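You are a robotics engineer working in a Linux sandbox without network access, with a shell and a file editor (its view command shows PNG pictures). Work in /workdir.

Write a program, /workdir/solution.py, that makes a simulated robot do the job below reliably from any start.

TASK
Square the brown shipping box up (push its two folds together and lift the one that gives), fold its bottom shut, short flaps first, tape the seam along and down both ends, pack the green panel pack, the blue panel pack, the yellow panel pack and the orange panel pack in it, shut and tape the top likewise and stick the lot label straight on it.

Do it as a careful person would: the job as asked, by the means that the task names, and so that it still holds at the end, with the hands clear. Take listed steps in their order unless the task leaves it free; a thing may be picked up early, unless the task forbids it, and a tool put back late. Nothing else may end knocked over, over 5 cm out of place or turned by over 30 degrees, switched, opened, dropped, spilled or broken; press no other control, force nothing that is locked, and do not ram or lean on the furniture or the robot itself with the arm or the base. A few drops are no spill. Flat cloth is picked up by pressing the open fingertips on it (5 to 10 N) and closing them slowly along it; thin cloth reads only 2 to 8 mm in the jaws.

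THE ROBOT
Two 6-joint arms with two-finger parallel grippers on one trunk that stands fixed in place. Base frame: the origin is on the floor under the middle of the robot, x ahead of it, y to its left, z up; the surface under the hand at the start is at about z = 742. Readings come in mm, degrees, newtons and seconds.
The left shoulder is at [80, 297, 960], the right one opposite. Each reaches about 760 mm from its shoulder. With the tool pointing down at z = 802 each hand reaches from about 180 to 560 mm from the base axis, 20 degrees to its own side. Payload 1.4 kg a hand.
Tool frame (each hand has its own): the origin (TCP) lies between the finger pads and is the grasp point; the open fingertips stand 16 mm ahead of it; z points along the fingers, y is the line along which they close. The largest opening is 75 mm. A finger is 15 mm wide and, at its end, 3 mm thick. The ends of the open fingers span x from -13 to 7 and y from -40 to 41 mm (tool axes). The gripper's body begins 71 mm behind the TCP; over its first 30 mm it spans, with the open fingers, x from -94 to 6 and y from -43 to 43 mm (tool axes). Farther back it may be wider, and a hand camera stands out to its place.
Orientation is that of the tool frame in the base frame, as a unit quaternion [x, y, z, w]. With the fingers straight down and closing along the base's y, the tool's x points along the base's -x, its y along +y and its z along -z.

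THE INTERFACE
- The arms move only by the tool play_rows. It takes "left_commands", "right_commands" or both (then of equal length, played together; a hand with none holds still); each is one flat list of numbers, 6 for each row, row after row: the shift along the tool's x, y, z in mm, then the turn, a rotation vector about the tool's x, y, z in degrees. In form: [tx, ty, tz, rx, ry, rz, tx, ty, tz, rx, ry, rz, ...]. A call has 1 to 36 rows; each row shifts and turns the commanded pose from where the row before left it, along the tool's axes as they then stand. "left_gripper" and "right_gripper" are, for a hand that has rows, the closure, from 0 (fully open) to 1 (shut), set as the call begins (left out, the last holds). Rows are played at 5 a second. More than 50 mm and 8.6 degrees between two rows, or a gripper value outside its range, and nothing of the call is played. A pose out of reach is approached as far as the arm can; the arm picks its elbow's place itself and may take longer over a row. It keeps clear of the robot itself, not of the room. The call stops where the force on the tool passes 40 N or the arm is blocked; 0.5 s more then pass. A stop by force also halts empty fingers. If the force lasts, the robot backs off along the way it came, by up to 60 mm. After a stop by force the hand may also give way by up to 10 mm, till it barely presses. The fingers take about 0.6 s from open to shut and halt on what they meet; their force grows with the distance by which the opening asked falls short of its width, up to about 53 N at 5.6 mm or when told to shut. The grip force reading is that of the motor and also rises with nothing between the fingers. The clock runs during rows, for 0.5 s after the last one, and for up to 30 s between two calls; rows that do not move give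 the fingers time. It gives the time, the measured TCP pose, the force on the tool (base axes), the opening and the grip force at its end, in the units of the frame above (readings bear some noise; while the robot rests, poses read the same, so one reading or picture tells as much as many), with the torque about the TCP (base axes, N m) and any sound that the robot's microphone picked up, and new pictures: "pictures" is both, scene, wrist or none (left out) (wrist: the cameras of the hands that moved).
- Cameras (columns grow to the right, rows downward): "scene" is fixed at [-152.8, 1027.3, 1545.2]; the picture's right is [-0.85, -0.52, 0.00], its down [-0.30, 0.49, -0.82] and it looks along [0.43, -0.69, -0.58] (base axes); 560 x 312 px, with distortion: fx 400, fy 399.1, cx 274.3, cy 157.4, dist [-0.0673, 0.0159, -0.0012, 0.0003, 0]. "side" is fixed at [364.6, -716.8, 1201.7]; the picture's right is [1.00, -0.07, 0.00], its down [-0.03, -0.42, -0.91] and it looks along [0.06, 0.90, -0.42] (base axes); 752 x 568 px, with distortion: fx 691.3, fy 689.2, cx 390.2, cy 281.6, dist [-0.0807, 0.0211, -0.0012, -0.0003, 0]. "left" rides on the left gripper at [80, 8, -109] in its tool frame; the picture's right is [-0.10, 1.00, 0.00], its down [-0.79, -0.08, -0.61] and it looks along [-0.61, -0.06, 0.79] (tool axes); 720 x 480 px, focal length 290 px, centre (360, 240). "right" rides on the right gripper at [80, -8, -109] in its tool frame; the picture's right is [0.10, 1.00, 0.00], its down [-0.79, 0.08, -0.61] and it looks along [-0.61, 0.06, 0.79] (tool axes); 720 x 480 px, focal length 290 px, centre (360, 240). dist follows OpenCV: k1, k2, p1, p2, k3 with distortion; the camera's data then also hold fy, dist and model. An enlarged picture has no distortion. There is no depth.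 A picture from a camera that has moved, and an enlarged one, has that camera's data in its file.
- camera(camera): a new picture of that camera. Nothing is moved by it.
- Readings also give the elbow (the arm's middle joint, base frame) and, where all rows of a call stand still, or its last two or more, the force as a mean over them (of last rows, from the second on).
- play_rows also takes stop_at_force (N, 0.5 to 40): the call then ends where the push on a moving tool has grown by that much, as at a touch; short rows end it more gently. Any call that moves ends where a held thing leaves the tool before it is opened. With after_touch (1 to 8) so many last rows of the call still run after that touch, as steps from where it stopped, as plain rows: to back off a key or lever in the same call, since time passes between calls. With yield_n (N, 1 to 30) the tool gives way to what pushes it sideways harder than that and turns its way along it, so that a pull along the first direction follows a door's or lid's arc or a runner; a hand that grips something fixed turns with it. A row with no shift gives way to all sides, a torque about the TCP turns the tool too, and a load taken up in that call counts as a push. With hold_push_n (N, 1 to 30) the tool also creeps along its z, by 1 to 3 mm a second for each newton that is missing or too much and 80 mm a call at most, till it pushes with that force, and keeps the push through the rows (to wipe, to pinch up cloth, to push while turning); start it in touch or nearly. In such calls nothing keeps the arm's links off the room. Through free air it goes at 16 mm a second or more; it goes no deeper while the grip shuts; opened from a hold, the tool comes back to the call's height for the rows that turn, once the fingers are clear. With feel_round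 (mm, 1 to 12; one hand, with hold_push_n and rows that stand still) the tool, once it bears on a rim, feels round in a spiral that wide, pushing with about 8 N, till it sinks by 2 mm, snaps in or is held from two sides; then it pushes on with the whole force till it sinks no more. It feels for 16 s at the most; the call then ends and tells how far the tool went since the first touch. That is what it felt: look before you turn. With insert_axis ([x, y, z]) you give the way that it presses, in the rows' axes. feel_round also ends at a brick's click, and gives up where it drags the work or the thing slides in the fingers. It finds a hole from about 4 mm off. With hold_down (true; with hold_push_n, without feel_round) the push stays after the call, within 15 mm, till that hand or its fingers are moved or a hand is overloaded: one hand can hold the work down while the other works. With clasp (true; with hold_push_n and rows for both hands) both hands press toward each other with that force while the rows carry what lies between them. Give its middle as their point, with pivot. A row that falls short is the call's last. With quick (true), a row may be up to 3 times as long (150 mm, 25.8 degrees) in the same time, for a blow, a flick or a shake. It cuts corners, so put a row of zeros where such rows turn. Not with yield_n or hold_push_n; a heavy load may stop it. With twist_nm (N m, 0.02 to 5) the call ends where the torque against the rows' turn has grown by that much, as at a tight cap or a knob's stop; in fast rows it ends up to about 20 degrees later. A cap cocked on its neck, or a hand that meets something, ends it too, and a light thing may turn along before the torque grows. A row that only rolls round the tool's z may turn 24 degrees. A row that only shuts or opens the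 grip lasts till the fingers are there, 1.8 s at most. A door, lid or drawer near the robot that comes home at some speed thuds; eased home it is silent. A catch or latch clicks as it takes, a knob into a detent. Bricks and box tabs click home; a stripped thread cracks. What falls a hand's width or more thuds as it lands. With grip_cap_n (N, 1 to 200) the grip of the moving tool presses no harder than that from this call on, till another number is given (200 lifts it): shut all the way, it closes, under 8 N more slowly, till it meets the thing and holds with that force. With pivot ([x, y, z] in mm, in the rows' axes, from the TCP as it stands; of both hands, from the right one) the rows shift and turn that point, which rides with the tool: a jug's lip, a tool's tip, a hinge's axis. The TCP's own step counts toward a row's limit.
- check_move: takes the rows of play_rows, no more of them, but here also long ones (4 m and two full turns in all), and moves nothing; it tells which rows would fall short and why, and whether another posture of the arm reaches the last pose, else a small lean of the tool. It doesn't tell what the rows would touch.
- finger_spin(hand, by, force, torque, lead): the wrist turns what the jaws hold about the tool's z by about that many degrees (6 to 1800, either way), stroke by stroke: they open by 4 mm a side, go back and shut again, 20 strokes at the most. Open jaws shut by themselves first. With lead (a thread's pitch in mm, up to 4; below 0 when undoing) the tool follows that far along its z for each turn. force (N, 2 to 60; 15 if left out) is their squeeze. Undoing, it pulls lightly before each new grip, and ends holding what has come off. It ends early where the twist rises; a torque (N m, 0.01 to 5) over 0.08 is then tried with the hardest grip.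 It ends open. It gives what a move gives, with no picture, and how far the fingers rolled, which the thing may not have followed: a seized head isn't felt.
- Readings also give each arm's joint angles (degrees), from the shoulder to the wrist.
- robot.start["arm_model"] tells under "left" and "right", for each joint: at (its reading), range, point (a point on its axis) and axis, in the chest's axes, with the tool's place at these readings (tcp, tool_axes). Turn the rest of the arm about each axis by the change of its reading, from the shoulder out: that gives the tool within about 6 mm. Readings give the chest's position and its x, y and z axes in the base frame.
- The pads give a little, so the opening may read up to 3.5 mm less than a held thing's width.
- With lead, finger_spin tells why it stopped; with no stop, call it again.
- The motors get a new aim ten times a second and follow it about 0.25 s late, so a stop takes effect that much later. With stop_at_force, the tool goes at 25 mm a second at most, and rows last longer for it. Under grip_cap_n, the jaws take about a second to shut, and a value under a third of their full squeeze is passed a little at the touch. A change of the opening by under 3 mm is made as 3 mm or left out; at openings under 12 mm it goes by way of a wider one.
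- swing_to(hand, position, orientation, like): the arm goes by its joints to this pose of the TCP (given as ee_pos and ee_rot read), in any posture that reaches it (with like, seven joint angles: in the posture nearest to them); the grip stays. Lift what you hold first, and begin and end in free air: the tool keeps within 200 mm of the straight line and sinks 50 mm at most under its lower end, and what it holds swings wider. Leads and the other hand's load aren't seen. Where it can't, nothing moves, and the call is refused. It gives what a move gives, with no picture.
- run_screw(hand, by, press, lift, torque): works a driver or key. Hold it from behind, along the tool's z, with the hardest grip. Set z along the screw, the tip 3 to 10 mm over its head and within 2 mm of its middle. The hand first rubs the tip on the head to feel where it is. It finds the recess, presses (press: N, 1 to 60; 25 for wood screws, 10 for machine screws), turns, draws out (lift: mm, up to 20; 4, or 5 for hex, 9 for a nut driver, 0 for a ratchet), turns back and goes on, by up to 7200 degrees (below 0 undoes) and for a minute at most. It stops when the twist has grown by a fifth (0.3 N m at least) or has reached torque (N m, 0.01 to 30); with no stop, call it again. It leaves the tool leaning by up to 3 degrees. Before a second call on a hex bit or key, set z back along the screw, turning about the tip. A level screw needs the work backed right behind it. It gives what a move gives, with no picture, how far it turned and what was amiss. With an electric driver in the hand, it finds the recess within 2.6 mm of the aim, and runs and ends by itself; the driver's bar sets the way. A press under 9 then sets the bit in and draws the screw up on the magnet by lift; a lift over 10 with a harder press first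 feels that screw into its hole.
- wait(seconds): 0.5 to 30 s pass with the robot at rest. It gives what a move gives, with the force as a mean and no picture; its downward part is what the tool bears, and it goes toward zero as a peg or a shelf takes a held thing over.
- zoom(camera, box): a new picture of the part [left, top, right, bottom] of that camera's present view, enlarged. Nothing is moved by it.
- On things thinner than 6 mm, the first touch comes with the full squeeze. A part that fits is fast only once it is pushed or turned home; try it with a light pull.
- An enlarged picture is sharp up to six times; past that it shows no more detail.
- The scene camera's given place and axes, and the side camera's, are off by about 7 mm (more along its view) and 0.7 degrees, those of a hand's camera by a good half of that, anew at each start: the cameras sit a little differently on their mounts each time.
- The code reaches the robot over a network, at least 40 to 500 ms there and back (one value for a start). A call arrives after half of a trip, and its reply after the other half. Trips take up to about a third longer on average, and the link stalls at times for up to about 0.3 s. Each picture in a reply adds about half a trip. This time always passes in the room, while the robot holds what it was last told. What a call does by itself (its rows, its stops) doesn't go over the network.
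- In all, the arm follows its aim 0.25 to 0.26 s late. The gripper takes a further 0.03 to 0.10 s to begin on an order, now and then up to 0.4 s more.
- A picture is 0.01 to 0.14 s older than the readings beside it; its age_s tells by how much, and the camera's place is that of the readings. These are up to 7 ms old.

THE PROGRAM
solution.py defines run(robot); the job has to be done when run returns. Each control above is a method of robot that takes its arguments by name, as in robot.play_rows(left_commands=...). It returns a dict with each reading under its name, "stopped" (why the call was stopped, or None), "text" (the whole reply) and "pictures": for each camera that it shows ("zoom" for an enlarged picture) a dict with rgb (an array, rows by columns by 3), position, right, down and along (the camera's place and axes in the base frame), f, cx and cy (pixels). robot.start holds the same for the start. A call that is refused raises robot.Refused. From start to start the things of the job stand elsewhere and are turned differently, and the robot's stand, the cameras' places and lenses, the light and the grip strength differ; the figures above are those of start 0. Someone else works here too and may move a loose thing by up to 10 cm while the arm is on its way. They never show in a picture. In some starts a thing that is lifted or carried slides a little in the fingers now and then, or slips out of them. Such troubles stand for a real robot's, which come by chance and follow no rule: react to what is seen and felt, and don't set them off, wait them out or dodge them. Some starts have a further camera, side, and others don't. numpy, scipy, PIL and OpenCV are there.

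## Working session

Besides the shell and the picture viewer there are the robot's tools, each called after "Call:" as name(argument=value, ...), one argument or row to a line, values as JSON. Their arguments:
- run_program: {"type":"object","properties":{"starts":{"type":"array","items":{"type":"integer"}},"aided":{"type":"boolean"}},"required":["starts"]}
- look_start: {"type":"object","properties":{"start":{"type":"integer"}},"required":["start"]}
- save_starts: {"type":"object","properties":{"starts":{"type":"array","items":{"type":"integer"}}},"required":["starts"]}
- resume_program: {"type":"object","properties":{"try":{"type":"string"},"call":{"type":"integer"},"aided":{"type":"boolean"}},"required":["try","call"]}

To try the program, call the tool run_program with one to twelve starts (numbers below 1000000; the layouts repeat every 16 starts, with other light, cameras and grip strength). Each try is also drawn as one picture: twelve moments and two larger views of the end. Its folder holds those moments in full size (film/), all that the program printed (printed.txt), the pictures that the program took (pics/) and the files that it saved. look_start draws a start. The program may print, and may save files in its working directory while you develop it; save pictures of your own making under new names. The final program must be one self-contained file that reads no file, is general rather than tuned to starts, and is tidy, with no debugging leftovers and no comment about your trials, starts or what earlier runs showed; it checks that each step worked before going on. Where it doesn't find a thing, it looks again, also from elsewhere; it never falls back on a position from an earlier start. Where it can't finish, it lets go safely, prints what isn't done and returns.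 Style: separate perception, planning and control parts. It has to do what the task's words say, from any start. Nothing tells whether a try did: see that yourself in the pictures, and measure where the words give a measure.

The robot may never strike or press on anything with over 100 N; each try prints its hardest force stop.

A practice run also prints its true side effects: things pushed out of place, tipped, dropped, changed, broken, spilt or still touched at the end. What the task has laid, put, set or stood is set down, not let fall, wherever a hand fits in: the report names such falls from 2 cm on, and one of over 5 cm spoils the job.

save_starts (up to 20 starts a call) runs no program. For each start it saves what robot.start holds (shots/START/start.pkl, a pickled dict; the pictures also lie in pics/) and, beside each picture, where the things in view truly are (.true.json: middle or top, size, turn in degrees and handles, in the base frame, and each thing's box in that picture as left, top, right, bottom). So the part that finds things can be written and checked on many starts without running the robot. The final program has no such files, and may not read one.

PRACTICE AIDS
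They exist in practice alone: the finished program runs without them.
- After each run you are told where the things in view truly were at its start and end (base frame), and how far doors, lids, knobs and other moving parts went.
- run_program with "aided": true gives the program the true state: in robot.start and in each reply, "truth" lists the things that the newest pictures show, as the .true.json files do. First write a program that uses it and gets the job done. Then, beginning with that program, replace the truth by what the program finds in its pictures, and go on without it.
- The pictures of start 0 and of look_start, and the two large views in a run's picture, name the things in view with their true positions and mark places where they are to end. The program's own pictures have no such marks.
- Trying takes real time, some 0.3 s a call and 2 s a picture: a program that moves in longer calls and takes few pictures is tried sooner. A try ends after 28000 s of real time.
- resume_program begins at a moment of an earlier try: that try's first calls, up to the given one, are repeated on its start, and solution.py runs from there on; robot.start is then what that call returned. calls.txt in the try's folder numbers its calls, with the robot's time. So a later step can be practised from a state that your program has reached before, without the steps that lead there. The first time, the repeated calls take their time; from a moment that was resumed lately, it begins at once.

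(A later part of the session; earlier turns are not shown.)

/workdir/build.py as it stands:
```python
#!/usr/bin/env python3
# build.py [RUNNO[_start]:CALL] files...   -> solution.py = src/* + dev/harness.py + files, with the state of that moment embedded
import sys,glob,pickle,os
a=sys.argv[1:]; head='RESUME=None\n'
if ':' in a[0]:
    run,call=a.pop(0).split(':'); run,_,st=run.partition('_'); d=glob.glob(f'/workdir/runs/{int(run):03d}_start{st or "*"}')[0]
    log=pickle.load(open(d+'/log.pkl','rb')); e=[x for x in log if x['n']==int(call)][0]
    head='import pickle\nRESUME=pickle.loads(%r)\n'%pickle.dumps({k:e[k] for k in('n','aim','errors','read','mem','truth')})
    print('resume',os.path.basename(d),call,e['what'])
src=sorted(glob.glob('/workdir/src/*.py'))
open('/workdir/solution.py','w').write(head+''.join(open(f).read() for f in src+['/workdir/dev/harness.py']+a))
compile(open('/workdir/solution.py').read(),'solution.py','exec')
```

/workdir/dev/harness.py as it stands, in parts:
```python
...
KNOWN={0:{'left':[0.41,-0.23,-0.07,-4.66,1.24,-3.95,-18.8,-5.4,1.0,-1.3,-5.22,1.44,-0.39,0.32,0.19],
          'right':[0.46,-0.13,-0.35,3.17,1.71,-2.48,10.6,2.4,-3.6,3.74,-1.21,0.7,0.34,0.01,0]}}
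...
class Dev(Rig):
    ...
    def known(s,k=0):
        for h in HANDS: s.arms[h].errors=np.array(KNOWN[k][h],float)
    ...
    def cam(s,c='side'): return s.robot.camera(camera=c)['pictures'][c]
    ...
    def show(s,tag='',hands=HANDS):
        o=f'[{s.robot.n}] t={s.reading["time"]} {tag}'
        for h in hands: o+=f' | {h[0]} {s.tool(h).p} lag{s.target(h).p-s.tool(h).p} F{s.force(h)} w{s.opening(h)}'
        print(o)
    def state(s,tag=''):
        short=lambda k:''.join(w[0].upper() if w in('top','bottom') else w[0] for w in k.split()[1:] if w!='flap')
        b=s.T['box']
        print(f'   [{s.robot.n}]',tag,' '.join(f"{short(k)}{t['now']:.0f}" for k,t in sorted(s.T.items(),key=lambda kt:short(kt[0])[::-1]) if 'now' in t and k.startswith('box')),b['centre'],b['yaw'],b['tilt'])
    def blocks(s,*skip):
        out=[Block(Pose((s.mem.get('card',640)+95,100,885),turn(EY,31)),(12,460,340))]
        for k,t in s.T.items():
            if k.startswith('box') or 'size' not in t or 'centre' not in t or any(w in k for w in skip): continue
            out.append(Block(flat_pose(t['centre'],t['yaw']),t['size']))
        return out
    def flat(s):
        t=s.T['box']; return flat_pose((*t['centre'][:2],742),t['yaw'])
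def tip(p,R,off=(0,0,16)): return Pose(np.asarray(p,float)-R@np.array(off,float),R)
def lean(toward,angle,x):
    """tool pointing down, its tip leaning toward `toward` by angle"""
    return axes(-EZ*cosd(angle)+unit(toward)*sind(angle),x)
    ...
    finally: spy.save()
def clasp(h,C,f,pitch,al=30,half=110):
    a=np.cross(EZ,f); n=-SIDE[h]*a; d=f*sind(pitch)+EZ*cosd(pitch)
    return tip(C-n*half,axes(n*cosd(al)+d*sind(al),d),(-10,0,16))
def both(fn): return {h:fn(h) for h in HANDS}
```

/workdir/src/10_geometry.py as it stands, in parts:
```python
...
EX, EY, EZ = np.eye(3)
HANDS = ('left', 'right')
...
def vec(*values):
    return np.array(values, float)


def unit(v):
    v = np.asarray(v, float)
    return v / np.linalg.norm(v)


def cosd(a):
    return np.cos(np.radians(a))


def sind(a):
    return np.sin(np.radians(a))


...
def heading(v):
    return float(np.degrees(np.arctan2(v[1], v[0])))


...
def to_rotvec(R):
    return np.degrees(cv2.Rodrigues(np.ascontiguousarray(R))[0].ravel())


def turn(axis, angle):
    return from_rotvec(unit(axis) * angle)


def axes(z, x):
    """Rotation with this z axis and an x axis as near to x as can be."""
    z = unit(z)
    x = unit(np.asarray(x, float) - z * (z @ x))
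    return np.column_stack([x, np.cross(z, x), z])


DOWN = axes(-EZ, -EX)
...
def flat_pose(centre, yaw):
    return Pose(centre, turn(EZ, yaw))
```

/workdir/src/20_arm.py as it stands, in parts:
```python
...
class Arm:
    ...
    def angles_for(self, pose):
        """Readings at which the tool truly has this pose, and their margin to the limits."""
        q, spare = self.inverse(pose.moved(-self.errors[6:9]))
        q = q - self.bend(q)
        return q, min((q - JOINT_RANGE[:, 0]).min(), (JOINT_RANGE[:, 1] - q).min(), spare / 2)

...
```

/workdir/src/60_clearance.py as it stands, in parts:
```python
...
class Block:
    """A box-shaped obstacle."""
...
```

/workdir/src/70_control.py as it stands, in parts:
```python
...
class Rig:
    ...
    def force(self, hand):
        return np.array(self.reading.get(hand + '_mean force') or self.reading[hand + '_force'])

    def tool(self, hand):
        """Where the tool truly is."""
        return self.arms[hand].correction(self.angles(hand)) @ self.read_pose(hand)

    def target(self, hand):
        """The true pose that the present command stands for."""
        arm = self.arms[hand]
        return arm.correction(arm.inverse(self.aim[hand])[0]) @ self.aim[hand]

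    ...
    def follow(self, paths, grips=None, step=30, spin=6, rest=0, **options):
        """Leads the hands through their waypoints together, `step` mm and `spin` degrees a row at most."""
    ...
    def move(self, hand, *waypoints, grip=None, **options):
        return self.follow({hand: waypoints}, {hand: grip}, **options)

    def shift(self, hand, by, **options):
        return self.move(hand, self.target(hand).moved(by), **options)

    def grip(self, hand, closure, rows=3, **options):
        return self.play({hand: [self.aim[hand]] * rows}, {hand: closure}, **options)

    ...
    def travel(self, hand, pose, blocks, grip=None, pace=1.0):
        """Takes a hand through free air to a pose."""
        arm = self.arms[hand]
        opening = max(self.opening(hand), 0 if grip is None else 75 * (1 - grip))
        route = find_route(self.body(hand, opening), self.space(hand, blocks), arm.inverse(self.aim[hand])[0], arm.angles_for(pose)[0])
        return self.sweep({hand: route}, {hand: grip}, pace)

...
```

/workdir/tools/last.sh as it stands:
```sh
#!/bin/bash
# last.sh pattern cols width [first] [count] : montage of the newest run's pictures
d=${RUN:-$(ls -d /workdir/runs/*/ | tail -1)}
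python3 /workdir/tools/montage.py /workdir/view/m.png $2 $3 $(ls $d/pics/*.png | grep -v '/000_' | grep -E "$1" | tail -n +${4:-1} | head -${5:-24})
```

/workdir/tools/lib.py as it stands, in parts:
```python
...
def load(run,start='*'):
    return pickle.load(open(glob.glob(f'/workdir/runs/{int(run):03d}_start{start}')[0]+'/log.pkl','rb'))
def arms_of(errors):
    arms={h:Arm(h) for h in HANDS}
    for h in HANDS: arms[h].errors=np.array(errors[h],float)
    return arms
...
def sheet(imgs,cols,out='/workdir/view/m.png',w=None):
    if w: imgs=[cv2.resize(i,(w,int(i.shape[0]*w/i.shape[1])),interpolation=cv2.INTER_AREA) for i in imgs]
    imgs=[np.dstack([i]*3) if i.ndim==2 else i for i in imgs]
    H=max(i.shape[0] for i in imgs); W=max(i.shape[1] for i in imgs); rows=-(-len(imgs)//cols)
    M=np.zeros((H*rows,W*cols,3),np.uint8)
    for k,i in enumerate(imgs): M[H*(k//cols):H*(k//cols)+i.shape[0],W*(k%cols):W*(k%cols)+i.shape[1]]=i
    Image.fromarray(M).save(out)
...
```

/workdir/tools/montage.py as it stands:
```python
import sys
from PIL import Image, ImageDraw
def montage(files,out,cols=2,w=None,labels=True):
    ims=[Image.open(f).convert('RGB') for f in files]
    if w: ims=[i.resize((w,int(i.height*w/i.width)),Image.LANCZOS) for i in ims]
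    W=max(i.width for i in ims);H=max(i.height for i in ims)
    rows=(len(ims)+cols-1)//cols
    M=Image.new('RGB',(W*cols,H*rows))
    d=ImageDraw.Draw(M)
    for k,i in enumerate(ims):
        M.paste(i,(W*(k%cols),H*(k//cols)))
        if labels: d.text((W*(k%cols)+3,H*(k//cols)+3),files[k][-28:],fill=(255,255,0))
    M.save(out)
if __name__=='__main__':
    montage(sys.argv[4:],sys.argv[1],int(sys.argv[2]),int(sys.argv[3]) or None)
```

View /workdir/view/m.png

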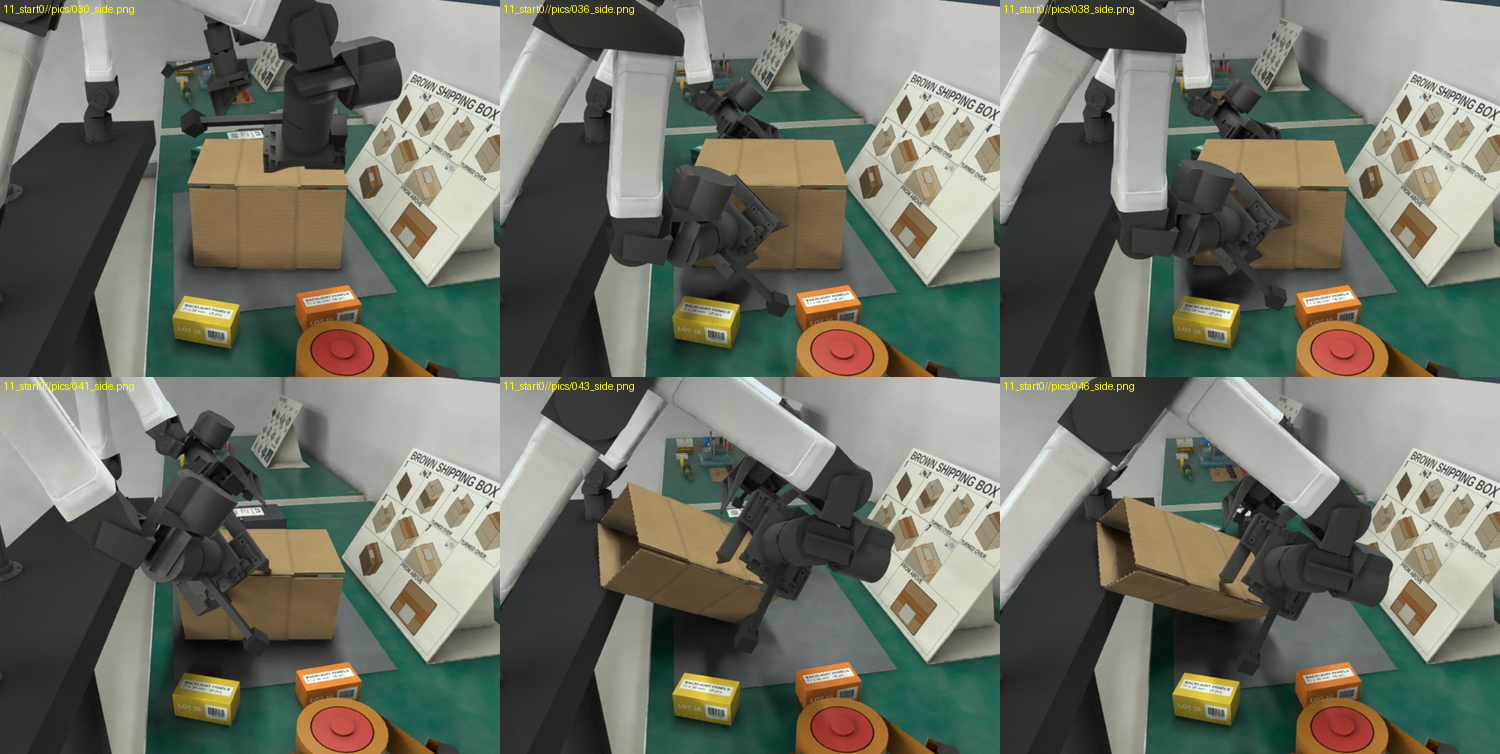

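```bash
cd /workdir && sed -n '1,3p;14,18p;28,31p' runs/011_start0/calls.txt; cat > dev/e7.py <<'E'
def main(g):
    B=g.flat(); u,v=B.R[:,0],B.R[:,1]; C=B.p+EZ*77
    def rep(t):
        g.cam(); g.show(t); g.state(); print('      turn',[to_rotvec(g.tool(h).R@g.target(h).R.T) for h in HANDS],[g.reading[h+'_moment'] for h in HANDS])
    g.follow(both(lambda h:[clasp(h,C,v,128,half=82)]),step=4,rest=3); rep('clasp')
    for z in (15,30,60):
        g.follow(both(lambda h:[clasp(h,C+EZ*z,v,128,half=82)]),step=5,rest=3); rep('lift')
    C2=vec(380,0,905)
    g.follow(both(lambda h:[clasp(h,C2,EX,138,half=82)]),step=8); rep('carry')
    g.follow(both(lambda h:[clasp(h,C2,EX,p,half=82) for p in range(143,179,5)]),step=12); rep('roll')
    g.follow(both(lambda h:[clasp(h,C2,EX,p,half=82) for p in range(183,219,5)]),step=12); rep('roll')
    g.follow(both(lambda h:[clasp(h,C2-EZ*39,EX,218,half=82)]),step=6); rep('down')
    g.follow(both(lambda h:[clasp(h,C2-EZ*39,EX,218,half=112),clasp(h,C2-EZ*39,EX,205,half=135)]),step=6); rep('free')
E
./build.py 11:29 dev/e7.py
```

```text
1 2.1 s play_rows
2 3.5 s play_rows
3 5.9 s play_rows
14 31.1 s play_rows
15 31.3 s camera
16 33.0 s play_rows
17 33.2 s camera
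18 37.9 s wait
28 60.1 s play_rows
29 60.3 s camera
30 63.5 s play_rows
31 63.6 s camera
resume 011_start0 29 camera
```

Call:
resume_program(
  try="011_start0",
  call=29,
  aided=true,
)

```text
start 0: the program ran to its end; ended at 84 s after 18 calls; force stops 0; side effects: lot carton back is still touched; picture: runs/012_start0/film.png
truly, at the start (base frame, mm): brown shipping box middle [430.0, 105.0, 744.0], turned -94.0 degrees; green panel pack middle [298.0, 418.0, 760.0], turned -43.0 degrees; brown shipping box inside top [385.0, 108.0, 820.0], turned -94.0 degrees; blue panel pack middle [335.0, 299.0, 760.0], turned 27.0 degrees; yellow panel pack middle [322.0, -218.0, 761.0], turned -16.0 degrees; orange panel pack middle [494.0, -202.0, 760.0], turned 10.0 degrees; lot label middle [397.0, 425.0, 815.0], turned -84.0 degrees; brown shipping box back bottom flap middle [330.0, -38.0, 753.0], turned to 0.0 degrees (shut 90.0, open 0.0); brown shipping box right bottom flap middle [331.0, -73.0, 746.0], turned to -0.0 degrees (shut 90.0, open 0.0); brown shipping box back wall middle [418.0, -45.0, 753.0], turned to 178.0 degrees (shut 90.0, open 0.0); brown shipping box right wall middle [415.0, -80.0, 746.0], turned to 2.0 degrees (shut 90.0, open 0.0); brown shipping box front bottom flap middle [341.0, 112.0, 744.0], turned to 0.0 degrees (shut 90.0, open 0.0); brown shipping box left bottom flap middle [348.0, 147.0, 750.0], turned to 0.0 degrees (shut 90.0, open 0.0); brown shipping box left wall middle [433.0, 140.0, 750.0], turned to 2.0 degrees (shut 90.0, open 0.0); brown shipping box back top flap middle [507.0, -52.0, 753.0], turned to 0.0 degrees (shut 90.0, open 0.0); label feeder middle [434.0, 429.0, 777.0], turned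 -84.0 degrees
truly, at the end (base frame, mm): green panel pack middle [298.0, 418.0, 760.0], turned -43.0 degrees; brown shipping box inside top [392.0, 161.0, 820.0], turned -83.0 degrees; blue panel pack middle [335.0, 299.0, 760.0], turned 27.0 degrees; yellow panel pack middle [322.0, -218.0, 761.0], turned -16.0 degrees; orange panel pack middle [494.0, -202.0, 760.0], turned 10.0 degrees; lot label middle [397.0, 425.0, 815.0], turned -84.0 degrees; brown shipping box left bottom flap middle [345.0, 206.0, 792.0], turned to 1.4 degrees (shut 90.0, open 0.0); brown shipping box left wall middle [429.0, 218.0, 792.0], turned to 37.0 degrees (shut 90.0, open 0.0); brown shipping box back bottom flap middle [363.0, 37.0, 838.0], turned to -0.5 degrees (shut 90.0, open 0.0); brown shipping box back wall middle [452.0, 48.0, 838.0], turned to 143.0 degrees (shut 90.0, open 0.0); brown shipping box front bottom flap middle [348.0, 155.0, 744.0], turned to 0.1 degrees (shut 90.0, open 0.0); brown shipping box right bottom flap middle [374.0, -13.0, 790.0], turned to 1.2 degrees (shut 90.0, open 0.0); brown shipping box left top flap middle [514.0, 229.0, 792.0], turned to -0.0 degrees (shut 90.0, open 0.0); brown shipping box right wall middle [458.0, -3.0, 789.0], turned to 37.0 degrees (shut 90.0, open 0.0); brown shipping box back top flap middle [540.0, 60.0, 838.0], turned to 0.0 degrees (shut 90.0, open 0.0); brown shipping box front top flap middle [524.0, 178.0, 744.0], turned to 0.3 degrees (shut 90.0, open 0.0)
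truly, parts that move: brown shipping box back bottom flap turns from 90 (shut) to 0 (open) degrees: 0 at the start, -0.5 to 0 on the way, -0.5 at the end; brown shipping box right bottom flap turns from 90 (shut) to 0 (open) degrees: -0 at the start, -0 to 3.4 on the way, 1.2 at the end; brown shipping box back wall turns from 90 (shut) to 0 (open) degrees: 178 at the start, 45 to 178 on the way, 143 at the end; brown shipping box right wall turns from 90 (shut) to 0 (open) degrees: 2 at the start, 2 to 135 on the way, 37 at the end; brown shipping box front bottom flap turns from 90 (shut) to 0 (open) degrees: 0 at the start, 0 to 0.4 on the way, 0.1 at the end; brown shipping box left bottom flap turns from 90 (shut) to 0 (open) degrees: 0 at the start, 0 to 2.6 on the way, 1.4 at the end; brown shipping box left wall turns from 90 (shut) to 0 (open) degrees: 2 at the start, 2 to 91.8 on the way, 37 at the end; brown shipping box back top flap turns from 90 (shut) to 0 (open) degrees: 0 at the start, 0 to 0 on the way, 0 at the end
], [-0.12, -0.01, 0.09]]
[35] t=67.2 lift | l [454.5 165.2 842.1] lag[-16.5 -25.9   6.5] F[ 1.   7.6 -1.1] w75.0 | r [420.4 -88.6 825.5] lag[-3.4 27.3 23.1] F[-0.2 -7.3 -1.6] w74.8
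   [35]  bB0 fB0 lB-0 rB1 bT0 fT0 lT-0 rT0 bw91 lw89 rw89 [428.0, 42.0, 744.0] -96.0 0
      turn [array([ 4.2, -1.6,  6.3]), array([-4.6,  2.5, -6.1])] [[0.26, -0.02, -0.17], [-0.1, -0.01, 0.09]]
[37] t=70.1 lift | l [452.7 165.4 869.2] lag[-14.7 -26.2   9.4] F[ 0.8  6.9 -1.2] w75.0 | r [420.3 -88.7 855.2] lag[-3.3 27.3 23.4] F[-1.4 -7.1 -1.5] w74.8
   [37]  bB0 fB0 lB-0 rB1 bT0 fT0 lT-0 rT0 bw91 lw89 rw89 [429.0, 42.0, 744.0] -96.0 0
      turn [array([ 4.3, -1.2,  6.2]), array([-4.5,  2.5, -6.2])] [[0.22, -0.04, -0.19], [-0.07, -0.03, 0.12]]
[39] t=73.0 carry | l [385.2 109.6 899.1] lag[-4.7 -8.8  5.4] F[ 0.3  3.7 -0.6] w75.0 | r [ 385.7 -107.8  901.8] lag[-5.3  6.9  2.7] F[ 0.6 -4.2  0.2] w74.9
   [39]  bB-0 fB0 lB3 rB3 bT0 fT0 lT-0 rT0 bw130 lw50 rw50 [439.0, 33.0, 794.0] -83.0 27
      turn [array([1.2, 0. , 2.2]), array([-1.1, -0.4, -3.2])] [[0.06, -0.02, -0.14], [0.2, 0.05, -0.04]]
[41] t=75.8 roll | l [380.7 101.7 906.4] lag[-0.7 -0.9 -2. ] F[0.3 0.6 1.7] w75.0 | r [ 377.6 -104.7  899.4] lag[2.4 3.8 4.9] F[-0.7 -2.2 -0.3] w74.8
   [41]  bB-0 fB0 lB2 rB3 bT0 fT0 lT-0 rT0 bw127 lw53 rw53 [451.0, 53.0, 780.0] -78.0 20
      turn [array([ 0.6, -0.9,  0.3]), array([-1.8, -0.2, -1.1])] [[0.05, -0.04, -0.1], [0.02, 0.08, -0.05]]
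[43] t=78.3 roll | l [382.5  97.1 916.3] lag[ -2.9   3.7 -11.8] F[-3.1  0.   3.2] w74.9 | r [ 375.2 -104.8  898.5] lag[4.4 4.  6. ] F[-2.4  0.3 -1.8] w74.9
   [43]  bB-0 fB0 lB1 rB2 bT0 fT0 lT-0 rT0 bw130 lw50 rw50 [444.0, 84.0, 764.0] -78.0 11
      turn [array([-1.9, -0.8,  0.9]), array([-2.2, -0.1,  0. ])] [[0.01, -0.18, -0.02], [-0.04, 0.05, -0.07]]
[45] t=80.5 down | l [380.4  96.4 876.8] lag[ -0.8   4.4 -11.3] F[-1.9  0.7  2.7] w74.9 | r [ 377.  -105.6  860.3] lag[2.6 4.7 5.1] F[ 2.5 -0.7 -1.3] w74.9
   [45]  bB-0 fB0 lB1 rB1 bT0 fT0 lT-0 rT0 bw152 lw28 rw28 [432.0, 130.0, 763.0] -77.0 10
      turn [array([-2. ,  0.1,  0.9]), array([-2.2, -0.4, -0.1])] [[-0.04, -0.04, 0.02], [-0.02, 0.11, -0.03]]
[47] t=83.6 free | l [378.4 149.2 866. ] lag[ 1.4  4.6 -0.6] F[-1.1 -1.5 -0.3] w75.0 | r [ 377.5 -151.3  863.9] lag[ 2.2 -2.5  1.5] F[-0.5  0.5  0.4] w74.8
   [47]  bB-0 fB0 lB1 rB1 bT0 fT0 lT-0 rT0 bw143 lw37 rw37 [436.0, 167.0, 744.0] -83.0 0
      turn [array([-0.5,  0.7,  0.3]), array([-0.1,  0.3, -0.2])] [[-0.03, -0.01, 0.01], [0.01, 0.01, -0.03]]
```

```bash
cd /workdir && head -4 runs/012_start0/printed.txt; python3 - <<'E'
s=open('/workdir/dev/harness.py').read()
s=s.replace("""def clasp(h,C,f,pitch,al=30,half=110):""","def clasp(h,C,f,pitch,al=30,half=110,sg=1):").replace("axes(n*cosd(al)+d*sind(al),d),(-10,0,16))","axes(n*cosd(al)+d*sind(al),sg*d),(-10 if sg>0 else 5,0,16))")
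open('/workdir/dev/harness.py','w').write(s)
E
cat > dev/e7.py <<'E'
def main(g):
    def rep(t):
        g.cam(); g.show(t); g.state()
    for al,sg,pitch in ((10,1,140),(22,-1,130)):
        B=g.flat(); u,v=B.R[:,0],B.R[:,1]; C=B.p+EZ*77
        tube=Block(flat_pose(C,heading(u)),(225,255,158))
        cl=lambda h,z,half: clasp(h,C+EZ*z,v,pitch,al,half,sg)
        for h in HANDS: g.travel(h,cl(h,10,135),g.blocks()+[tube],grip=0)
        g.follow(both(lambda h:[cl(h,10,112)]))
        g.follow(both(lambda h:[cl(h,10,85)]),step=4,rest=3); rep('clasp')
        g.follow(both(lambda h:[cl(h,35,85)]),step=4,rest=3); rep('lift')
        g.follow(both(lambda h:[cl(h,10,85),cl(h,10,135)]),step=6); rep('free')
E
./build.py 11:27 dev/e7.py
```

```text
[31] t=62.6 clasp | l [454.  165.3 813.2] lag[-16.  -26.    5.3] F[-0.6  6.9  1.3] w75.0 | r [420.  -88.7 799.9] lag[-3.  27.3 18.7] F[-1.1 -7.9  1.3] w74.8
   [31]  bB0 fB0 lB-0 rB0 bT0 fT0 lT-0 rT0 bw91 lw89 rw89 [427.0, 41.0, 744.0] -96.0 0
      turn [array([ 3.9, -1.7,  6.2]), array([-4.2,  2.1, -6. ])] [[0.24, -0.01, -0.19], [-0.12, 0.0, 0.07]]
[33] t=64.9 lift | l [454.6 165.3 826.2] lag[-16.6 -26.1   7.4] F[ 1.   7.1 -0.7] w75.0 | r [420.4 -88.8 810.6] lag[-3.4 27.5 23. ] F[-0.1 -7.3 -1.6] w74.8
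resume 011_start0 27 camera
```

Call:
resume_program(
  try="011_start0",
  call=27,
  aided=true,
)

```text
start 0: the program ran to its end; ended at 96 s after 18 calls; force stops 0; side effects: none; picture: runs/013_start0/film.png
truly, at the start (base frame, mm): brown shipping box middle [430.0, 105.0, 744.0], turned -94.0 degrees; green panel pack middle [298.0, 418.0, 760.0], turned -43.0 degrees; brown shipping box inside top [385.0, 108.0, 820.0], turned -94.0 degrees; blue panel pack middle [335.0, 299.0, 760.0], turned 27.0 degrees; yellow panel pack middle [322.0, -218.0, 761.0], turned -16.0 degrees; orange panel pack middle [494.0, -202.0, 760.0], turned 10.0 degrees; lot label middle [397.0, 425.0, 815.0], turned -84.0 degrees; brown shipping box back bottom flap middle [330.0, -38.0, 753.0], turned to 0.0 degrees (shut 90.0, open 0.0); brown shipping box right bottom flap middle [331.0, -73.0, 746.0], turned to -0.0 degrees (shut 90.0, open 0.0); brown shipping box back wall middle [418.0, -45.0, 753.0], turned to 178.0 degrees (shut 90.0, open 0.0); brown shipping box right wall middle [415.0, -80.0, 746.0], turned to 2.0 degrees (shut 90.0, open 0.0); brown shipping box front bottom flap middle [341.0, 112.0, 744.0], turned to 0.0 degrees (shut 90.0, open 0.0); brown shipping box left bottom flap middle [348.0, 147.0, 750.0], turned to 0.0 degrees (shut 90.0, open 0.0); brown shipping box left wall middle [433.0, 140.0, 750.0], turned to 2.0 degrees (shut 90.0, open 0.0); brown shipping box back top flap middle [507.0, -52.0, 753.0], turned to 0.0 degrees (shut 90.0, open 0.0); label feeder middle [434.0, 429.0, 777.0], turned -84.0 degrees
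truly, at the end (base frame, mm): brown shipping box middle [457.0, 71.0, 744.0], turned -110.0 degrees; green panel pack middle [298.0, 418.0, 760.0], turned -43.0 degrees; brown shipping box inside top [415.0, 86.0, 820.0], turned -110.0 degrees; blue panel pack middle [335.0, 299.0, 760.0], turned 27.0 degrees; yellow panel pack middle [322.0, -218.0, 761.0], turned -16.0 degrees; orange panel pack middle [504.0, -186.0, 760.0], turned 6.0 degrees; lot label middle [397.0, 425.0, 815.0], turned -84.0 degrees; brown shipping box right wall middle [419.0, -35.0, 821.0], turned to 89.2 degrees (shut 90.0, open 0.0); brown shipping box left wall middle [494.0, 176.0, 821.0], turned to 89.2 degrees (shut 90.0, open 0.0); brown shipping box left top flap middle [574.0, 146.0, 821.0], turned to 1.5 degrees (shut 90.0, open 0.0); brown shipping box right top flap middle [499.0, -64.0, 820.0], turned to 0.0 degrees (shut 90.0, open 0.0); brown shipping box right bottom flap middle [339.0, -7.0, 820.0], turned to 0.0 degrees (shut 90.0, open 0.0); brown shipping box left bottom flap middle [414.0, 204.0, 821.0], turned to -0.0 degrees (shut 90.0, open 0.0); brown shipping box back wall middle [456.0, 69.0, 897.0], turned to 90.8 degrees (shut 90.0, open 0.0); brown shipping box back top flap middle [540.0, 40.0, 897.0], turned to 0.0 degrees (shut 90.0, open 0.0); brown shipping box back bottom flap middle [373.0, 99.0, 897.0], turned to 0.0 degrees (shut 90.0, open 0.0)
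truly, parts that move: brown shipping box back bottom flap turns from 90 (shut) to 0 (open) degrees: 0 at the start, 0 to 0 on the way, 0 at the end; brown shipping box right bottom flap turns from 90 (shut) to 0 (open) degrees: -0 at the start, -0 to -0 on the way, 0 at the end; brown shipping box back wall turns from 90 (shut) to 0 (open) degrees: 178 at the start, 45 to 178 on the way, 90.8 at the end; brown shipping box right wall turns from 90 (shut) to 0 (open) degrees: 2 at the start, 2 to 135 on the way, 89.2 at the end; brown shipping box front bottom flap turns from 90 (shut) to 0 (open) degrees: 0 at the start, 0 to 0 on the way, 0 at the end; brown shipping box left bottom flap turns from 90 (shut) to 0 (open) degrees: 0 at the start, 0 to 0 on the way, -0 at the end; brown shipping box left wall turns from 90 (shut) to 0 (open) degrees: 2 at the start, 2 to 93.6 on the way, 89.2 at the end; brown shipping box back top flap turns from 90 (shut) to 0 (open) degrees: 0 at the start, 0 to 0 on the way, 0 at the end
  UNREACH left 9 10 [455.2 195.2 829. ] [  -8.6   56.    90.9   79.1    8.7 -168.2] -50.2
  UNREACH left 0 1 [451.1 172.1 827.2] [  -5.2   50.3   99.5   58.1    6.8 -149.8] -31.8
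  UNREACH left 0 10 [450.4 168.3 826.8] [  -4.6   49.2  101.2   53.6    6.6 -146. ] -28.0
[32] t=66.6 clasp | l [509.7 174.1 840. ] lag[-70.2 -35.4 -16.4] F[0.2 2.5 1.4] w74.9 | r [431.1 -76.6 830.7] lag[-9.5 11.1 -7.1] F[-1.7 -5.6  3.8] w74.8
   [32]  bB0 fB0 lB-0 rB0 bT0 fT0 lT0 rT0 bw90 lw90 rw90 [436.0, 55.0, 744.0] -97.0 0
  UNREACH left 0 10 [446.8 145.4 827.1] [  -1.    43.   112.2   22.6    6.1 -119.8] -1.8
[34] t=69.7 lift | l [505.7 173.9 854.3] lag[-66.2 -35.2  -5.7] F[ 1.5  3.5 -1.3] w75.0 | r [424.3 -73.7 839.7] lag[-2.7  8.2  8.9] F[-0.4 -3.5 -1.4] w74.7
   [34]  bB0 fB0 lB-0 rB0 bT0 fT0 lT1 rT0 bw86 lw94 rw94 [438.0, 49.0, 746.0] -102.0 1
  UNREACH left 13 14 [455.1 195.1 828.9] [  -8.6   56.    90.9   79.1    8.7 -168.2] -50.2
[36] t=73.5 free | l [497.1 211.9 843.3] lag[-53.3 -23.4 -19.7] F[-2.6 -1.6  0.1] w75.0 | r [ 415.3 -113.2  820. ] lag[ 2.  -2.1  3.6] F[ 0.  -0.4 -0.7] w74.8
   [36]  bB0 fB0 lB-0 rB0 bT0 fT0 lT2 rT0 bw88 lw92 rw92 [438.0, 50.0, 744.0] -103.0 0
  UNREACH left 0 27 [471.9 205.9 858.7] [  -9.7   50.6   91.    75.2    8.4 -162.5] -44.5
  UNREACH right 25 26 [ 391.  -101.1  846.2] [  7.2  50.6 146.2 -88.3  38.1 113.2] -0.3
  UNREACH right 0 1 [396.3 -78.7 846.8] [ 11.5  51.1 144.2 -88.5  42.1 115.5] -0.5
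  UNREACH right 0 10 [397.1 -74.9 846.9] [ 12.2  51.2 143.8 -88.5  42.8 115.9] -0.5
[41] t=89.5 clasp | l [522.4 184.9 844.1] lag[-62.5 -35.5 -14.2] F[ 0.2  2.2 -0.1] w75.0 | r [413.5 -52.8 832.2] lag[ 0.7  3.9 -2.3] F[-1.4 -3.4  2.1] w74.8
   [41]  bB0 fB0 lB-0 rB0 bT0 fT0 lT2 rT0 bw89 lw91 rw91 [458.0, 72.0, 744.0] -110.0 0
[43] t=92.4 lift | l [520.5 181.8 864.6] lag[-60.7 -32.5  -9.7] F[ 2.7  3.7 -1.1] w75.0 | r [412.7 -53.3 847.6] lag[1.4 4.4 7.3] F[-0.4 -2.4 -1.7] w74.7
   [43]  bB0 fB0 lB-0 rB0 bT0 fT0 lT2 rT0 bw93 lw87 rw87 [457.0, 71.0, 751.0] -110.0 4
  UNREACH right 10 14 [394.8 -84.8 846.6] [ 10.3  51.  144.8 -88.6  41.  114.9] -0.6
[45] t=96.1 free | l [521.5 221.5 859.2] lag[-50.4 -23.4 -29.3] F[-1.1 -0.5  0.1] w75.0 | r [401.6 -96.5 827.9] lag[ 1.2 -1.1  2. ] F[ 0.6  1.  -0.9] w74.8
   [45]  bB0 fB0 lB-0 rB0 bT0 fT0 lT2 rT0 bw91 lw89 rw89 [457.0, 71.0, 744.0] -110.0 0
```

```bash
cd /workdir && cat > dev/e8.py <<'E'
def main(g):
    g.known(); B=g.flat(); O=B.p; u,v=B.R[:,0],B.R[:,1]
    P=O-u*60+EZ*10
    g.travel('left',tip(P+EZ*30,turn(u,10)@DOWN),g.blocks(),grip=1)
    g.move('left',tip(P-EZ*45,turn(u,10)@DOWN),step=6,rest=3); g.show('hold',['left'])
    Q=O+u*190+EZ*11-v*10
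    for name,R,off in (('straight',DOWN,(0,0,16)),('side',lean(-u,25,-v),(0,0,16)),('+x corner',lean(v,25,-v),(5,0,16)),('-x corner',lean(-v,18,-v),(-10,0,16))):
        g.travel('right',tip(Q+EZ*30,R,off),g.blocks(),grip=1)
        g.move('right',tip(Q-EZ*25,R,off),step=6,rest=3); out=[g.force('right')]
        for d in (45,-45,0):
            g.move('right',tip(Q-EZ*25+u*d,R,off),step=8,rest=2); out.append(g.force('right')); out.append(round((g.target('right').p-g.tool('right').p)@u,1))
        print(name,*out); g.shift('right',EZ*60)
        g.move('right',tip(Q+EZ*30+u*45,R,off),step=8,rest=2); a=g.force('right'); g.move('right',tip(Q+EZ*30,R,off),step=8,rest=2); print('   free',a,g.force('right'))
    g.cam(); g.state()
    g.shift('left',EZ*120)
    g.travel('right',tip(Q+EZ*30,DOWN),g.blocks(),grip=1)
    g.move('right',tip(Q-EZ*25,DOWN),step=6,rest=3)
    g.move('right',tip(Q-EZ*25-u*45,DOWN),step=6,rest=3); g.show('drag',['right']); g.cam(); g.state()
E
./build.py dev/e8.py
```

```text
(no output)
```

Call:
run_program(
  starts=[0],
  aided=true,
)

```text
start 0: the program ran to its end; ended at 90 s after 40 calls; force stops 0; side effects: lot carton back is still touched; picture: runs/014_start0/film.png
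truly, at the start (base frame, mm): brown shipping box middle [430.0, 105.0, 744.0], turned -94.0 degrees; green panel pack middle [298.0, 418.0, 760.0], turned -43.0 degrees; brown shipping box inside top [385.0, 108.0, 820.0], turned -94.0 degrees; blue panel pack middle [335.0, 299.0, 760.0], turned 27.0 degrees; yellow panel pack middle [322.0, -218.0, 761.0], turned -16.0 degrees; orange panel pack middle [494.0, -202.0, 760.0], turned 10.0 degrees; lot label middle [397.0, 425.0, 815.0], turned -84.0 degrees; brown shipping box back bottom flap middle [330.0, -38.0, 753.0], turned to 0.0 degrees (shut 90.0, open 0.0); brown shipping box right bottom flap middle [331.0, -73.0, 746.0], turned to -0.0 degrees (shut 90.0, open 0.0); brown shipping box back wall middle [418.0, -45.0, 753.0], turned to 178.0 degrees (shut 90.0, open 0.0); brown shipping box right wall middle [415.0, -80.0, 746.0], turned to 2.0 degrees (shut 90.0, open 0.0); brown shipping box front bottom flap middle [341.0, 112.0, 744.0], turned to 0.0 degrees (shut 90.0, open 0.0); brown shipping box left bottom flap middle [348.0, 147.0, 750.0], turned to 0.0 degrees (shut 90.0, open 0.0); brown shipping box left wall middle [433.0, 140.0, 750.0], turned to 2.0 degrees (shut 90.0, open 0.0); brown shipping box back top flap middle [507.0, -52.0, 753.0], turned to 0.0 degrees (shut 90.0, open 0.0); label feeder middle [434.0, 429.0, 777.0], turned -84.0 degrees
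truly, at the end (base frame, mm): brown shipping box middle [433.0, 129.0, 748.0], turned -94.0 degrees; green panel pack middle [298.0, 418.0, 760.0], turned -43.0 degrees; brown shipping box inside top [388.0, 129.0, 824.0], turned -94.0 degrees; blue panel pack middle [335.0, 299.0, 760.0], turned 27.0 degrees; yellow panel pack middle [322.0, -218.0, 761.0], turned -16.0 degrees; orange panel pack middle [494.0, -202.0, 760.0], turned 10.0 degrees; lot label middle [397.0, 425.0, 815.0], turned -84.0 degrees; brown shipping box right wall middle [421.0, -56.0, 744.0], turned to 2.0 degrees (shut 90.0, open 0.0); brown shipping box back wall middle [423.0, -21.0, 751.0], turned to 178.0 degrees (shut 90.0, open 0.0); brown shipping box right bottom flap middle [336.0, -50.0, 744.0], turned to 0.0 degrees (shut 90.0, open 0.0); brown shipping box left wall middle [435.0, 164.0, 755.0], turned to 2.0 degrees (shut 90.0, open 0.0); brown shipping box back bottom flap middle [334.0, -15.0, 751.0], turned to 0.0 degrees (shut 90.0, open 0.0); brown shipping box right top flap middle [506.0, -61.0, 744.0], turned to 0.0 degrees (shut 90.0, open 0.0); brown shipping box back top flap middle [512.0, -26.0, 751.0], turned to 0.0 degrees (shut 90.0, open 0.0); brown shipping box left bottom flap middle [350.0, 169.0, 755.0], turned to 0.0 degrees (shut 90.0, open 0.0); brown shipping box left top flap middle [520.0, 158.0, 755.0], turned to 0.0 degrees (shut 90.0, open 0.0)
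truly, parts that move: brown shipping box back bottom flap turns from 90 (shut) to 0 (open) degrees: 0 at the start, 0 to 0 on the way, 0 at the end; brown shipping box right bottom flap turns from 90 (shut) to 0 (open) degrees: -0 at the start, -0 to -0 on the way, 0 at the end; brown shipping box back wall turns from 90 (shut) to 0 (open) degrees: 178 at the start, 178 to 178 on the way, 178 at the end; brown shipping box right wall turns from 90 (shut) to 0 (open) degrees: 2 at the start, 2 to 2 on the way, 2 at the end; brown shipping box front bottom flap turns from 90 (shut) to 0 (open) degrees: 0 at the start, 0 to 0 on the way, 0 at the end; brown shipping box left bottom flap turns from 90 (shut) to 0 (open) degrees: 0 at the start, 0 to 0 on the way, 0 at the end; brown shipping box left wall turns from 90 (shut) to 0 (open) degrees: 2 at the start, 2 to 2 on the way, 2 at the end; brown shipping box back top flap turns from 90 (shut) to 0 (open) degrees: 0 at the start, 0 to 0 on the way, 0 at the end
[2] t=5.9 hold | l [432.7 164.2 763.1] lag[ -1.2   0.9 -40.4] F[-5.7  2.7 22. ] w0.0
straight [-1.2 -1.9  9.6] [1.3 6.1 8.2] 39.4 [-1.2 -6.8  8.8] -34.0 [1.6 0.7 9.3] 4.1
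   free [ 2.   1.2 -0.3] [-2.3 -1.   0.1]
side [-2.8 -3.7 10.7] [0.2 3.7 4.6] 28.1 [-2.6 -9.5 13.2] -19.8 [1.9 1.9 6. ] 20.5
   free [ 0.6  0.3 -0.5] [-1.5 -0.6  0.3]
+x corner [-4.5 -2.1 13.5] [-4.4  4.6 11.8] 38.9 [-4.  -8.  15.2] -38.7 [-3.7 -1.1 13.9] -0.1
   free [ 1.6  1.1 -0.5] [-1.2 -1.2 -0.1]
-x corner [-2.1 -1.9  7.2] [2.7 5.4 5.9] 26.7 [-2.8 -5.8  6.2] -22.4 [1.4 2.9 6.2] 14.9
   free [ 2.5  0.9 -0.6] [-2.4 -1.1  0.1]
   [35]  bB0 fB0 lB0 rB-0 bT0 fT0 lT0 bw178 lw2 rw2 [434.0, 104.0, 744.0] -95.0 0
[39] t=89.8 drag | r [411.8 -54.9 763.9] lag[ -1.9  15.9 -19.9] F[-1.9 -3.6  6.1] w0.0
   [40]  bB0 fB0 lB0 rB0 bT0 fT0 lT0 rT0 bw178 lw2 rw2 [433.0, 129.0, 748.0] -94.0 2
```

```bash
cd /workdir && cat > dev/e8.py <<'E'
def main(g):
    B=g.flat(); O=B.p; u,v=B.R[:,0],B.R[:,1]
    Q=O+u*190+EZ*11-v*20
    for name,R,off,gr in (('open straight',DOWN,(0,0,16),0),('open +x 25',lean(v,25,-v),(5,0,16),0),('open -x 15',lean(-v,15,-v),(-10,0,16),0),
         ('open -x 36',lean(-u,36,-u+v*0.001),(-10,0,16),0),('shut -x 36',lean(-u,36,-u),(-10,0,16),1)):
        q,m=g.arms['right'].angles_for(tip(Q,R,off)); print(name,q,m)
        g.travel('right',tip(Q+EZ*30,R,off),g.blocks(),grip=gr)
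        g.move('right',tip(Q-EZ*25,R,off),step=8,rest=2); out=[g.force('right')]
        w=v if '36' in name else u
        for d in (40,-40):
            g.move('right',tip(Q-EZ*25+w*d,R,off),step=10,rest=2); out.append(g.force('right')); out.append(round((g.target('right').p-g.tool('right').p)@w,1))
        print('   ',*out); g.move('right',tip(Q-EZ*25,R,off),tip(Q+EZ*30,R,off))
E
./build.py 14:2 dev/e8.py; python3 - <<'E'
exec(open('/workdir/tools/lib.py').read())
B=flat_pose((430,105,742),-94);u,v=B.R[:,0],B.R[:,1];Q=B.p+u*190+EZ*11-v*20
print(arms_of(KNOWN[0])['right'].angles_for(tip(Q,lean(-u,36,-u),(-10,0,16))),lean(-u,36,-u))
E
```

```text
resume 014_start0 2 play_rows
(array([ 13.7,  36.6, 125.6,   1.7,  54.1, 114.6]), np.float64(3.4048833138602816)) [[ 0.1  1.   0. ]
 [ 0.8 -0.1  0.6]
 [ 0.6  0.  -0.8]]
```

Call:
resume_program(
  try="014_start0",
  call=2,
  aided=true,
)

```text
start 0: the program ran to its end; ended at 60 s after 25 calls; force stops 0; side effects: lot carton left is still touched; picture: runs/015_start0/film.png
truly, at the start (base frame, mm): brown shipping box middle [430.0, 105.0, 744.0], turned -94.0 degrees; green panel pack middle [298.0, 418.0, 760.0], turned -43.0 degrees; brown shipping box inside top [385.0, 108.0, 820.0], turned -94.0 degrees; blue panel pack middle [335.0, 299.0, 760.0], turned 27.0 degrees; yellow panel pack middle [322.0, -218.0, 761.0], turned -16.0 degrees; orange panel pack middle [494.0, -202.0, 760.0], turned 10.0 degrees; lot label middle [397.0, 425.0, 815.0], turned -84.0 degrees; brown shipping box back bottom flap middle [330.0, -38.0, 753.0], turned to 0.0 degrees (shut 90.0, open 0.0); brown shipping box right bottom flap middle [331.0, -73.0, 746.0], turned to -0.0 degrees (shut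 90.0, open 0.0); brown shipping box back wall middle [418.0, -45.0, 753.0], turned to 178.0 degrees (shut 90.0, open 0.0); brown shipping box right wall middle [415.0, -80.0, 746.0], turned to 2.0 degrees (shut 90.0, open 0.0); brown shipping box front bottom flap middle [341.0, 112.0, 744.0], turned to 0.0 degrees (shut 90.0, open 0.0); brown shipping box left bottom flap middle [348.0, 147.0, 750.0], turned to 0.0 degrees (shut 90.0, open 0.0); brown shipping box left wall middle [433.0, 140.0, 750.0], turned to 2.0 degrees (shut 90.0, open 0.0); brown shipping box back top flap middle [507.0, -52.0, 753.0], turned to 0.0 degrees (shut 90.0, open 0.0); label feeder middle [434.0, 429.0, 777.0], turned -84.0 degrees
truly, at the end (base frame, mm): brown shipping box middle [437.0, 104.0, 744.0], turned -93.0 degrees; green panel pack middle [298.0, 418.0, 760.0], turned -43.0 degrees; brown shipping box inside top [392.0, 106.0, 820.0], turned -93.0 degrees; blue panel pack middle [335.0, 299.0, 760.0], turned 27.0 degrees; yellow panel pack middle [322.0, -218.0, 761.0], turned -16.0 degrees; orange panel pack middle [522.0, -208.0, 760.0], turned -1.0 degrees; lot label middle [397.0, 425.0, 815.0], turned -84.0 degrees; brown shipping box left wall middle [439.0, 139.0, 750.0], turned to 2.0 degrees (shut 90.0, open 0.0); brown shipping box right wall middle [427.0, -81.0, 746.0], turned to 2.0 degrees (shut 90.0, open 0.0); brown shipping box back wall middle [429.0, -46.0, 753.0], turned to 178.0 degrees (shut 90.0, open 0.0); brown shipping box right bottom flap middle [342.0, -76.0, 746.0], turned to -0.1 degrees (shut 90.0, open 0.0); brown shipping box back bottom flap middle [340.0, -41.0, 753.0], turned to 0.5 degrees (shut 90.0, open 0.0); brown shipping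 box left bottom flap middle [354.0, 144.0, 750.0], turned to 0.0 degrees (shut 90.0, open 0.0); brown shipping box left top flap middle [524.0, 134.0, 750.0], turned to 0.0 degrees (shut 90.0, open 0.0); brown shipping box front bottom flap middle [348.0, 109.0, 744.0], turned to 0.0 degrees (shut 90.0, open 0.0); brown shipping box front top flap middle [526.0, 99.0, 744.0], turned to 0.0 degrees (shut 90.0, open 0.0)
truly, parts that move: brown shipping box back bottom flap turns from 90 (shut) to 0 (open) degrees: 0 at the start, 0 to 0.5 on the way, 0.5 at the end; brown shipping box right bottom flap turns from 90 (shut) to 0 (open) degrees: -0 at the start, -0.1 to -0 on the way, -0.1 at the end; brown shipping box back wall turns from 90 (shut) to 0 (open) degrees: 178 at the start, 178 to 178 on the way, 178 at the end; brown shipping box right wall turns from 90 (shut) to 0 (open) degrees: 2 at the start, 2 to 2 on the way, 2 at the end; brown shipping box front bottom flap turns from 90 (shut) to 0 (open) degrees: 0 at the start, 0 to 0 on the way, 0 at the end; brown shipping box left bottom flap turns from 90 (shut) to 0 (open) degrees: 0 at the start, 0 to 0 on the way, 0 at the end; brown shipping box left wall turns from 90 (shut) to 0 (open) degrees: 2 at the start, 2 to 2 on the way, 2 at the end; brown shipping box back top flap turns from 90 (shut) to 0 (open) degrees: 0 at the start, 0 to 0 on the way, 0 at the end
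open straight [29.9 45.6 89.3 41.9 88.2 32.9] 46.060157071073164
    [-1.7 -1.6 10.4] [ 0.4  6.  11.6] 33.7 [-1.9 -9.7 11.7] -33.7
open +x 25 [ 36.4  30.8 116.6  10.1 104.8  41.6] 58.44091768227449
    [-4.3 -1.8 14.1] [-5.5  5.  15.6] 34.5 [-5.1 -9.5 18.6] -33.1
open -x 15 [26.9 56.7 72.2 60.8 80.2 33.9] 27.21313794406211
    [-0.7 -0.4  6.8] [1.9 5.9 7.4] 28.5 [-1.6 -5.3  6.4] -16.8
open -x 36 [ 14.1  35.9 127.3  -0.3  54.4 116.3] 1.7118386279297084
  UNREACH right 8 11 [352.8 -79.2 759.2] [ 16.8  37.6 137.1 -13.4  55.1 119.4] -1.4
    [-3.7 -3.1  8. ] [-5.  -0.5  6.8] 11.4 [ 3.6 -0.5  4.1] -41.0
shut -x 36 [ 14.1  35.9 127.3  -0.2  54.4 116.2] 1.7855305175042986
  UNREACH right 8 11 [352.8 -79.2 759.2] [ 16.8  37.6 137.1 -13.4  55.1 119.3] -1.3
    [-3.4 -3.9  8. ] [-4.5 -0.5  6.2] 4.4 [ 3.5 -0.6  3.8] -41.3
```

```bash
cd /workdir && RUN=runs/012_start0 tools/last.sh side 2 752 1 30; ls runs/012_start0/pics | grep png | tr '\n' ' '; python3 - <<'E'
exec(open('/workdir/tools/lib.py').read())
log=load(12)
ims=[e['pictures']['side']['rgb'][100:520,100:560] for e in log if e['n'] in(31,35,37)]
sheet(ims,3,w=520)
E
```

```text
040_side.png 043_side.png 045_side.png 047_side.png 050_side.png 052_side.png 055_side.png 057_side.png 059_side.png 062_side.png 
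```

View /workdir/view/m.png

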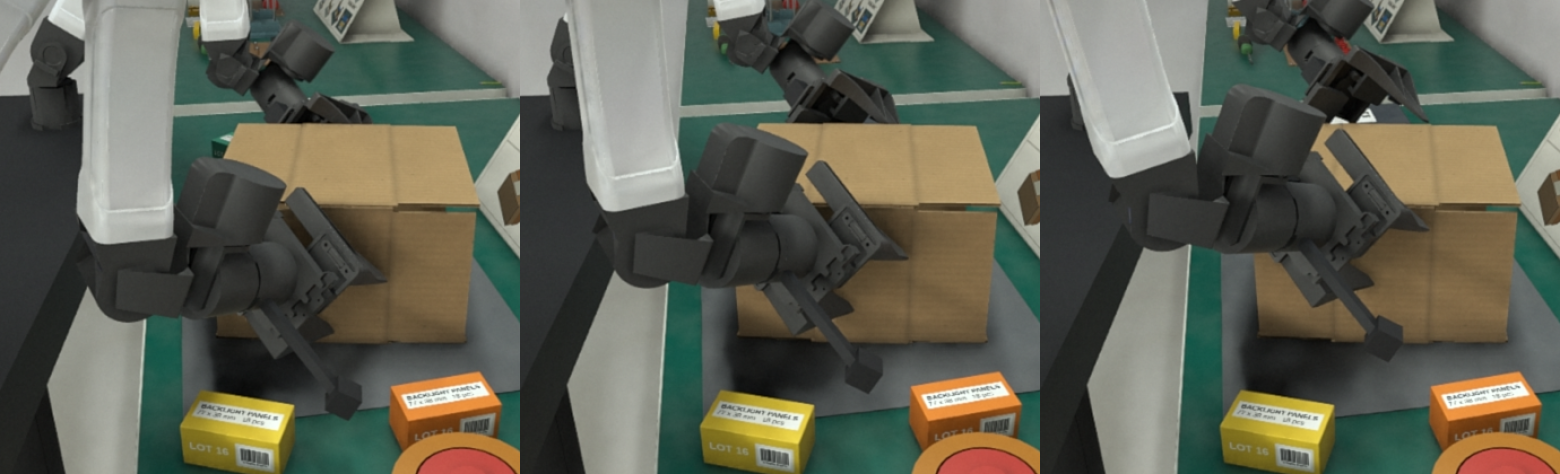

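```bash
cd /workdir && cat > dev/e8.py <<'E'
def main(g):
    g.known(); B=g.flat(); O=B.p; u,v=B.R[:,0],B.R[:,1]
    P=O+u*200+EZ*10
    g.travel('right',tip(P+EZ*30,DOWN),g.blocks(),grip=1)
    g.move('right',tip(P-EZ*55,DOWN),step=8,rest=3); g.show('hold',['right'])
    R=turn(u,8)@DOWN
    for name,Q in (('left wall',O-u*35+EZ*10),('left flap',O-u*35+EZ*10-v*90),('back flap',O+u*90+EZ*10-v*90),('back wall',O+u*90+EZ*10)):
        g.travel('left',tip(Q+EZ*30,R),g.blocks(),grip=1)
        g.move('left',tip(Q-EZ*20,R),step=8,rest=2); out=[g.force('left'),g.tool('left').p[2].round(1)]
        for w in (u*30,-u*30,v*30):
            g.move('left',tip(Q-EZ*20+w,R),step=10,rest=2); out.append(g.force('left')); out.append(round((g.target('left').p-g.tool('left').p)@unit(w),1))
        g.robot.wait(seconds=2); g.grip('left',1); out.append(round((g.target('left').p-g.tool('left').p)@unit(w),1))
        print(name,*out); g.move('left',tip(Q-EZ*20,R),tip(Q+EZ*30,R))
E
./build.py dev/e8.py
```

```text
(no output)
```

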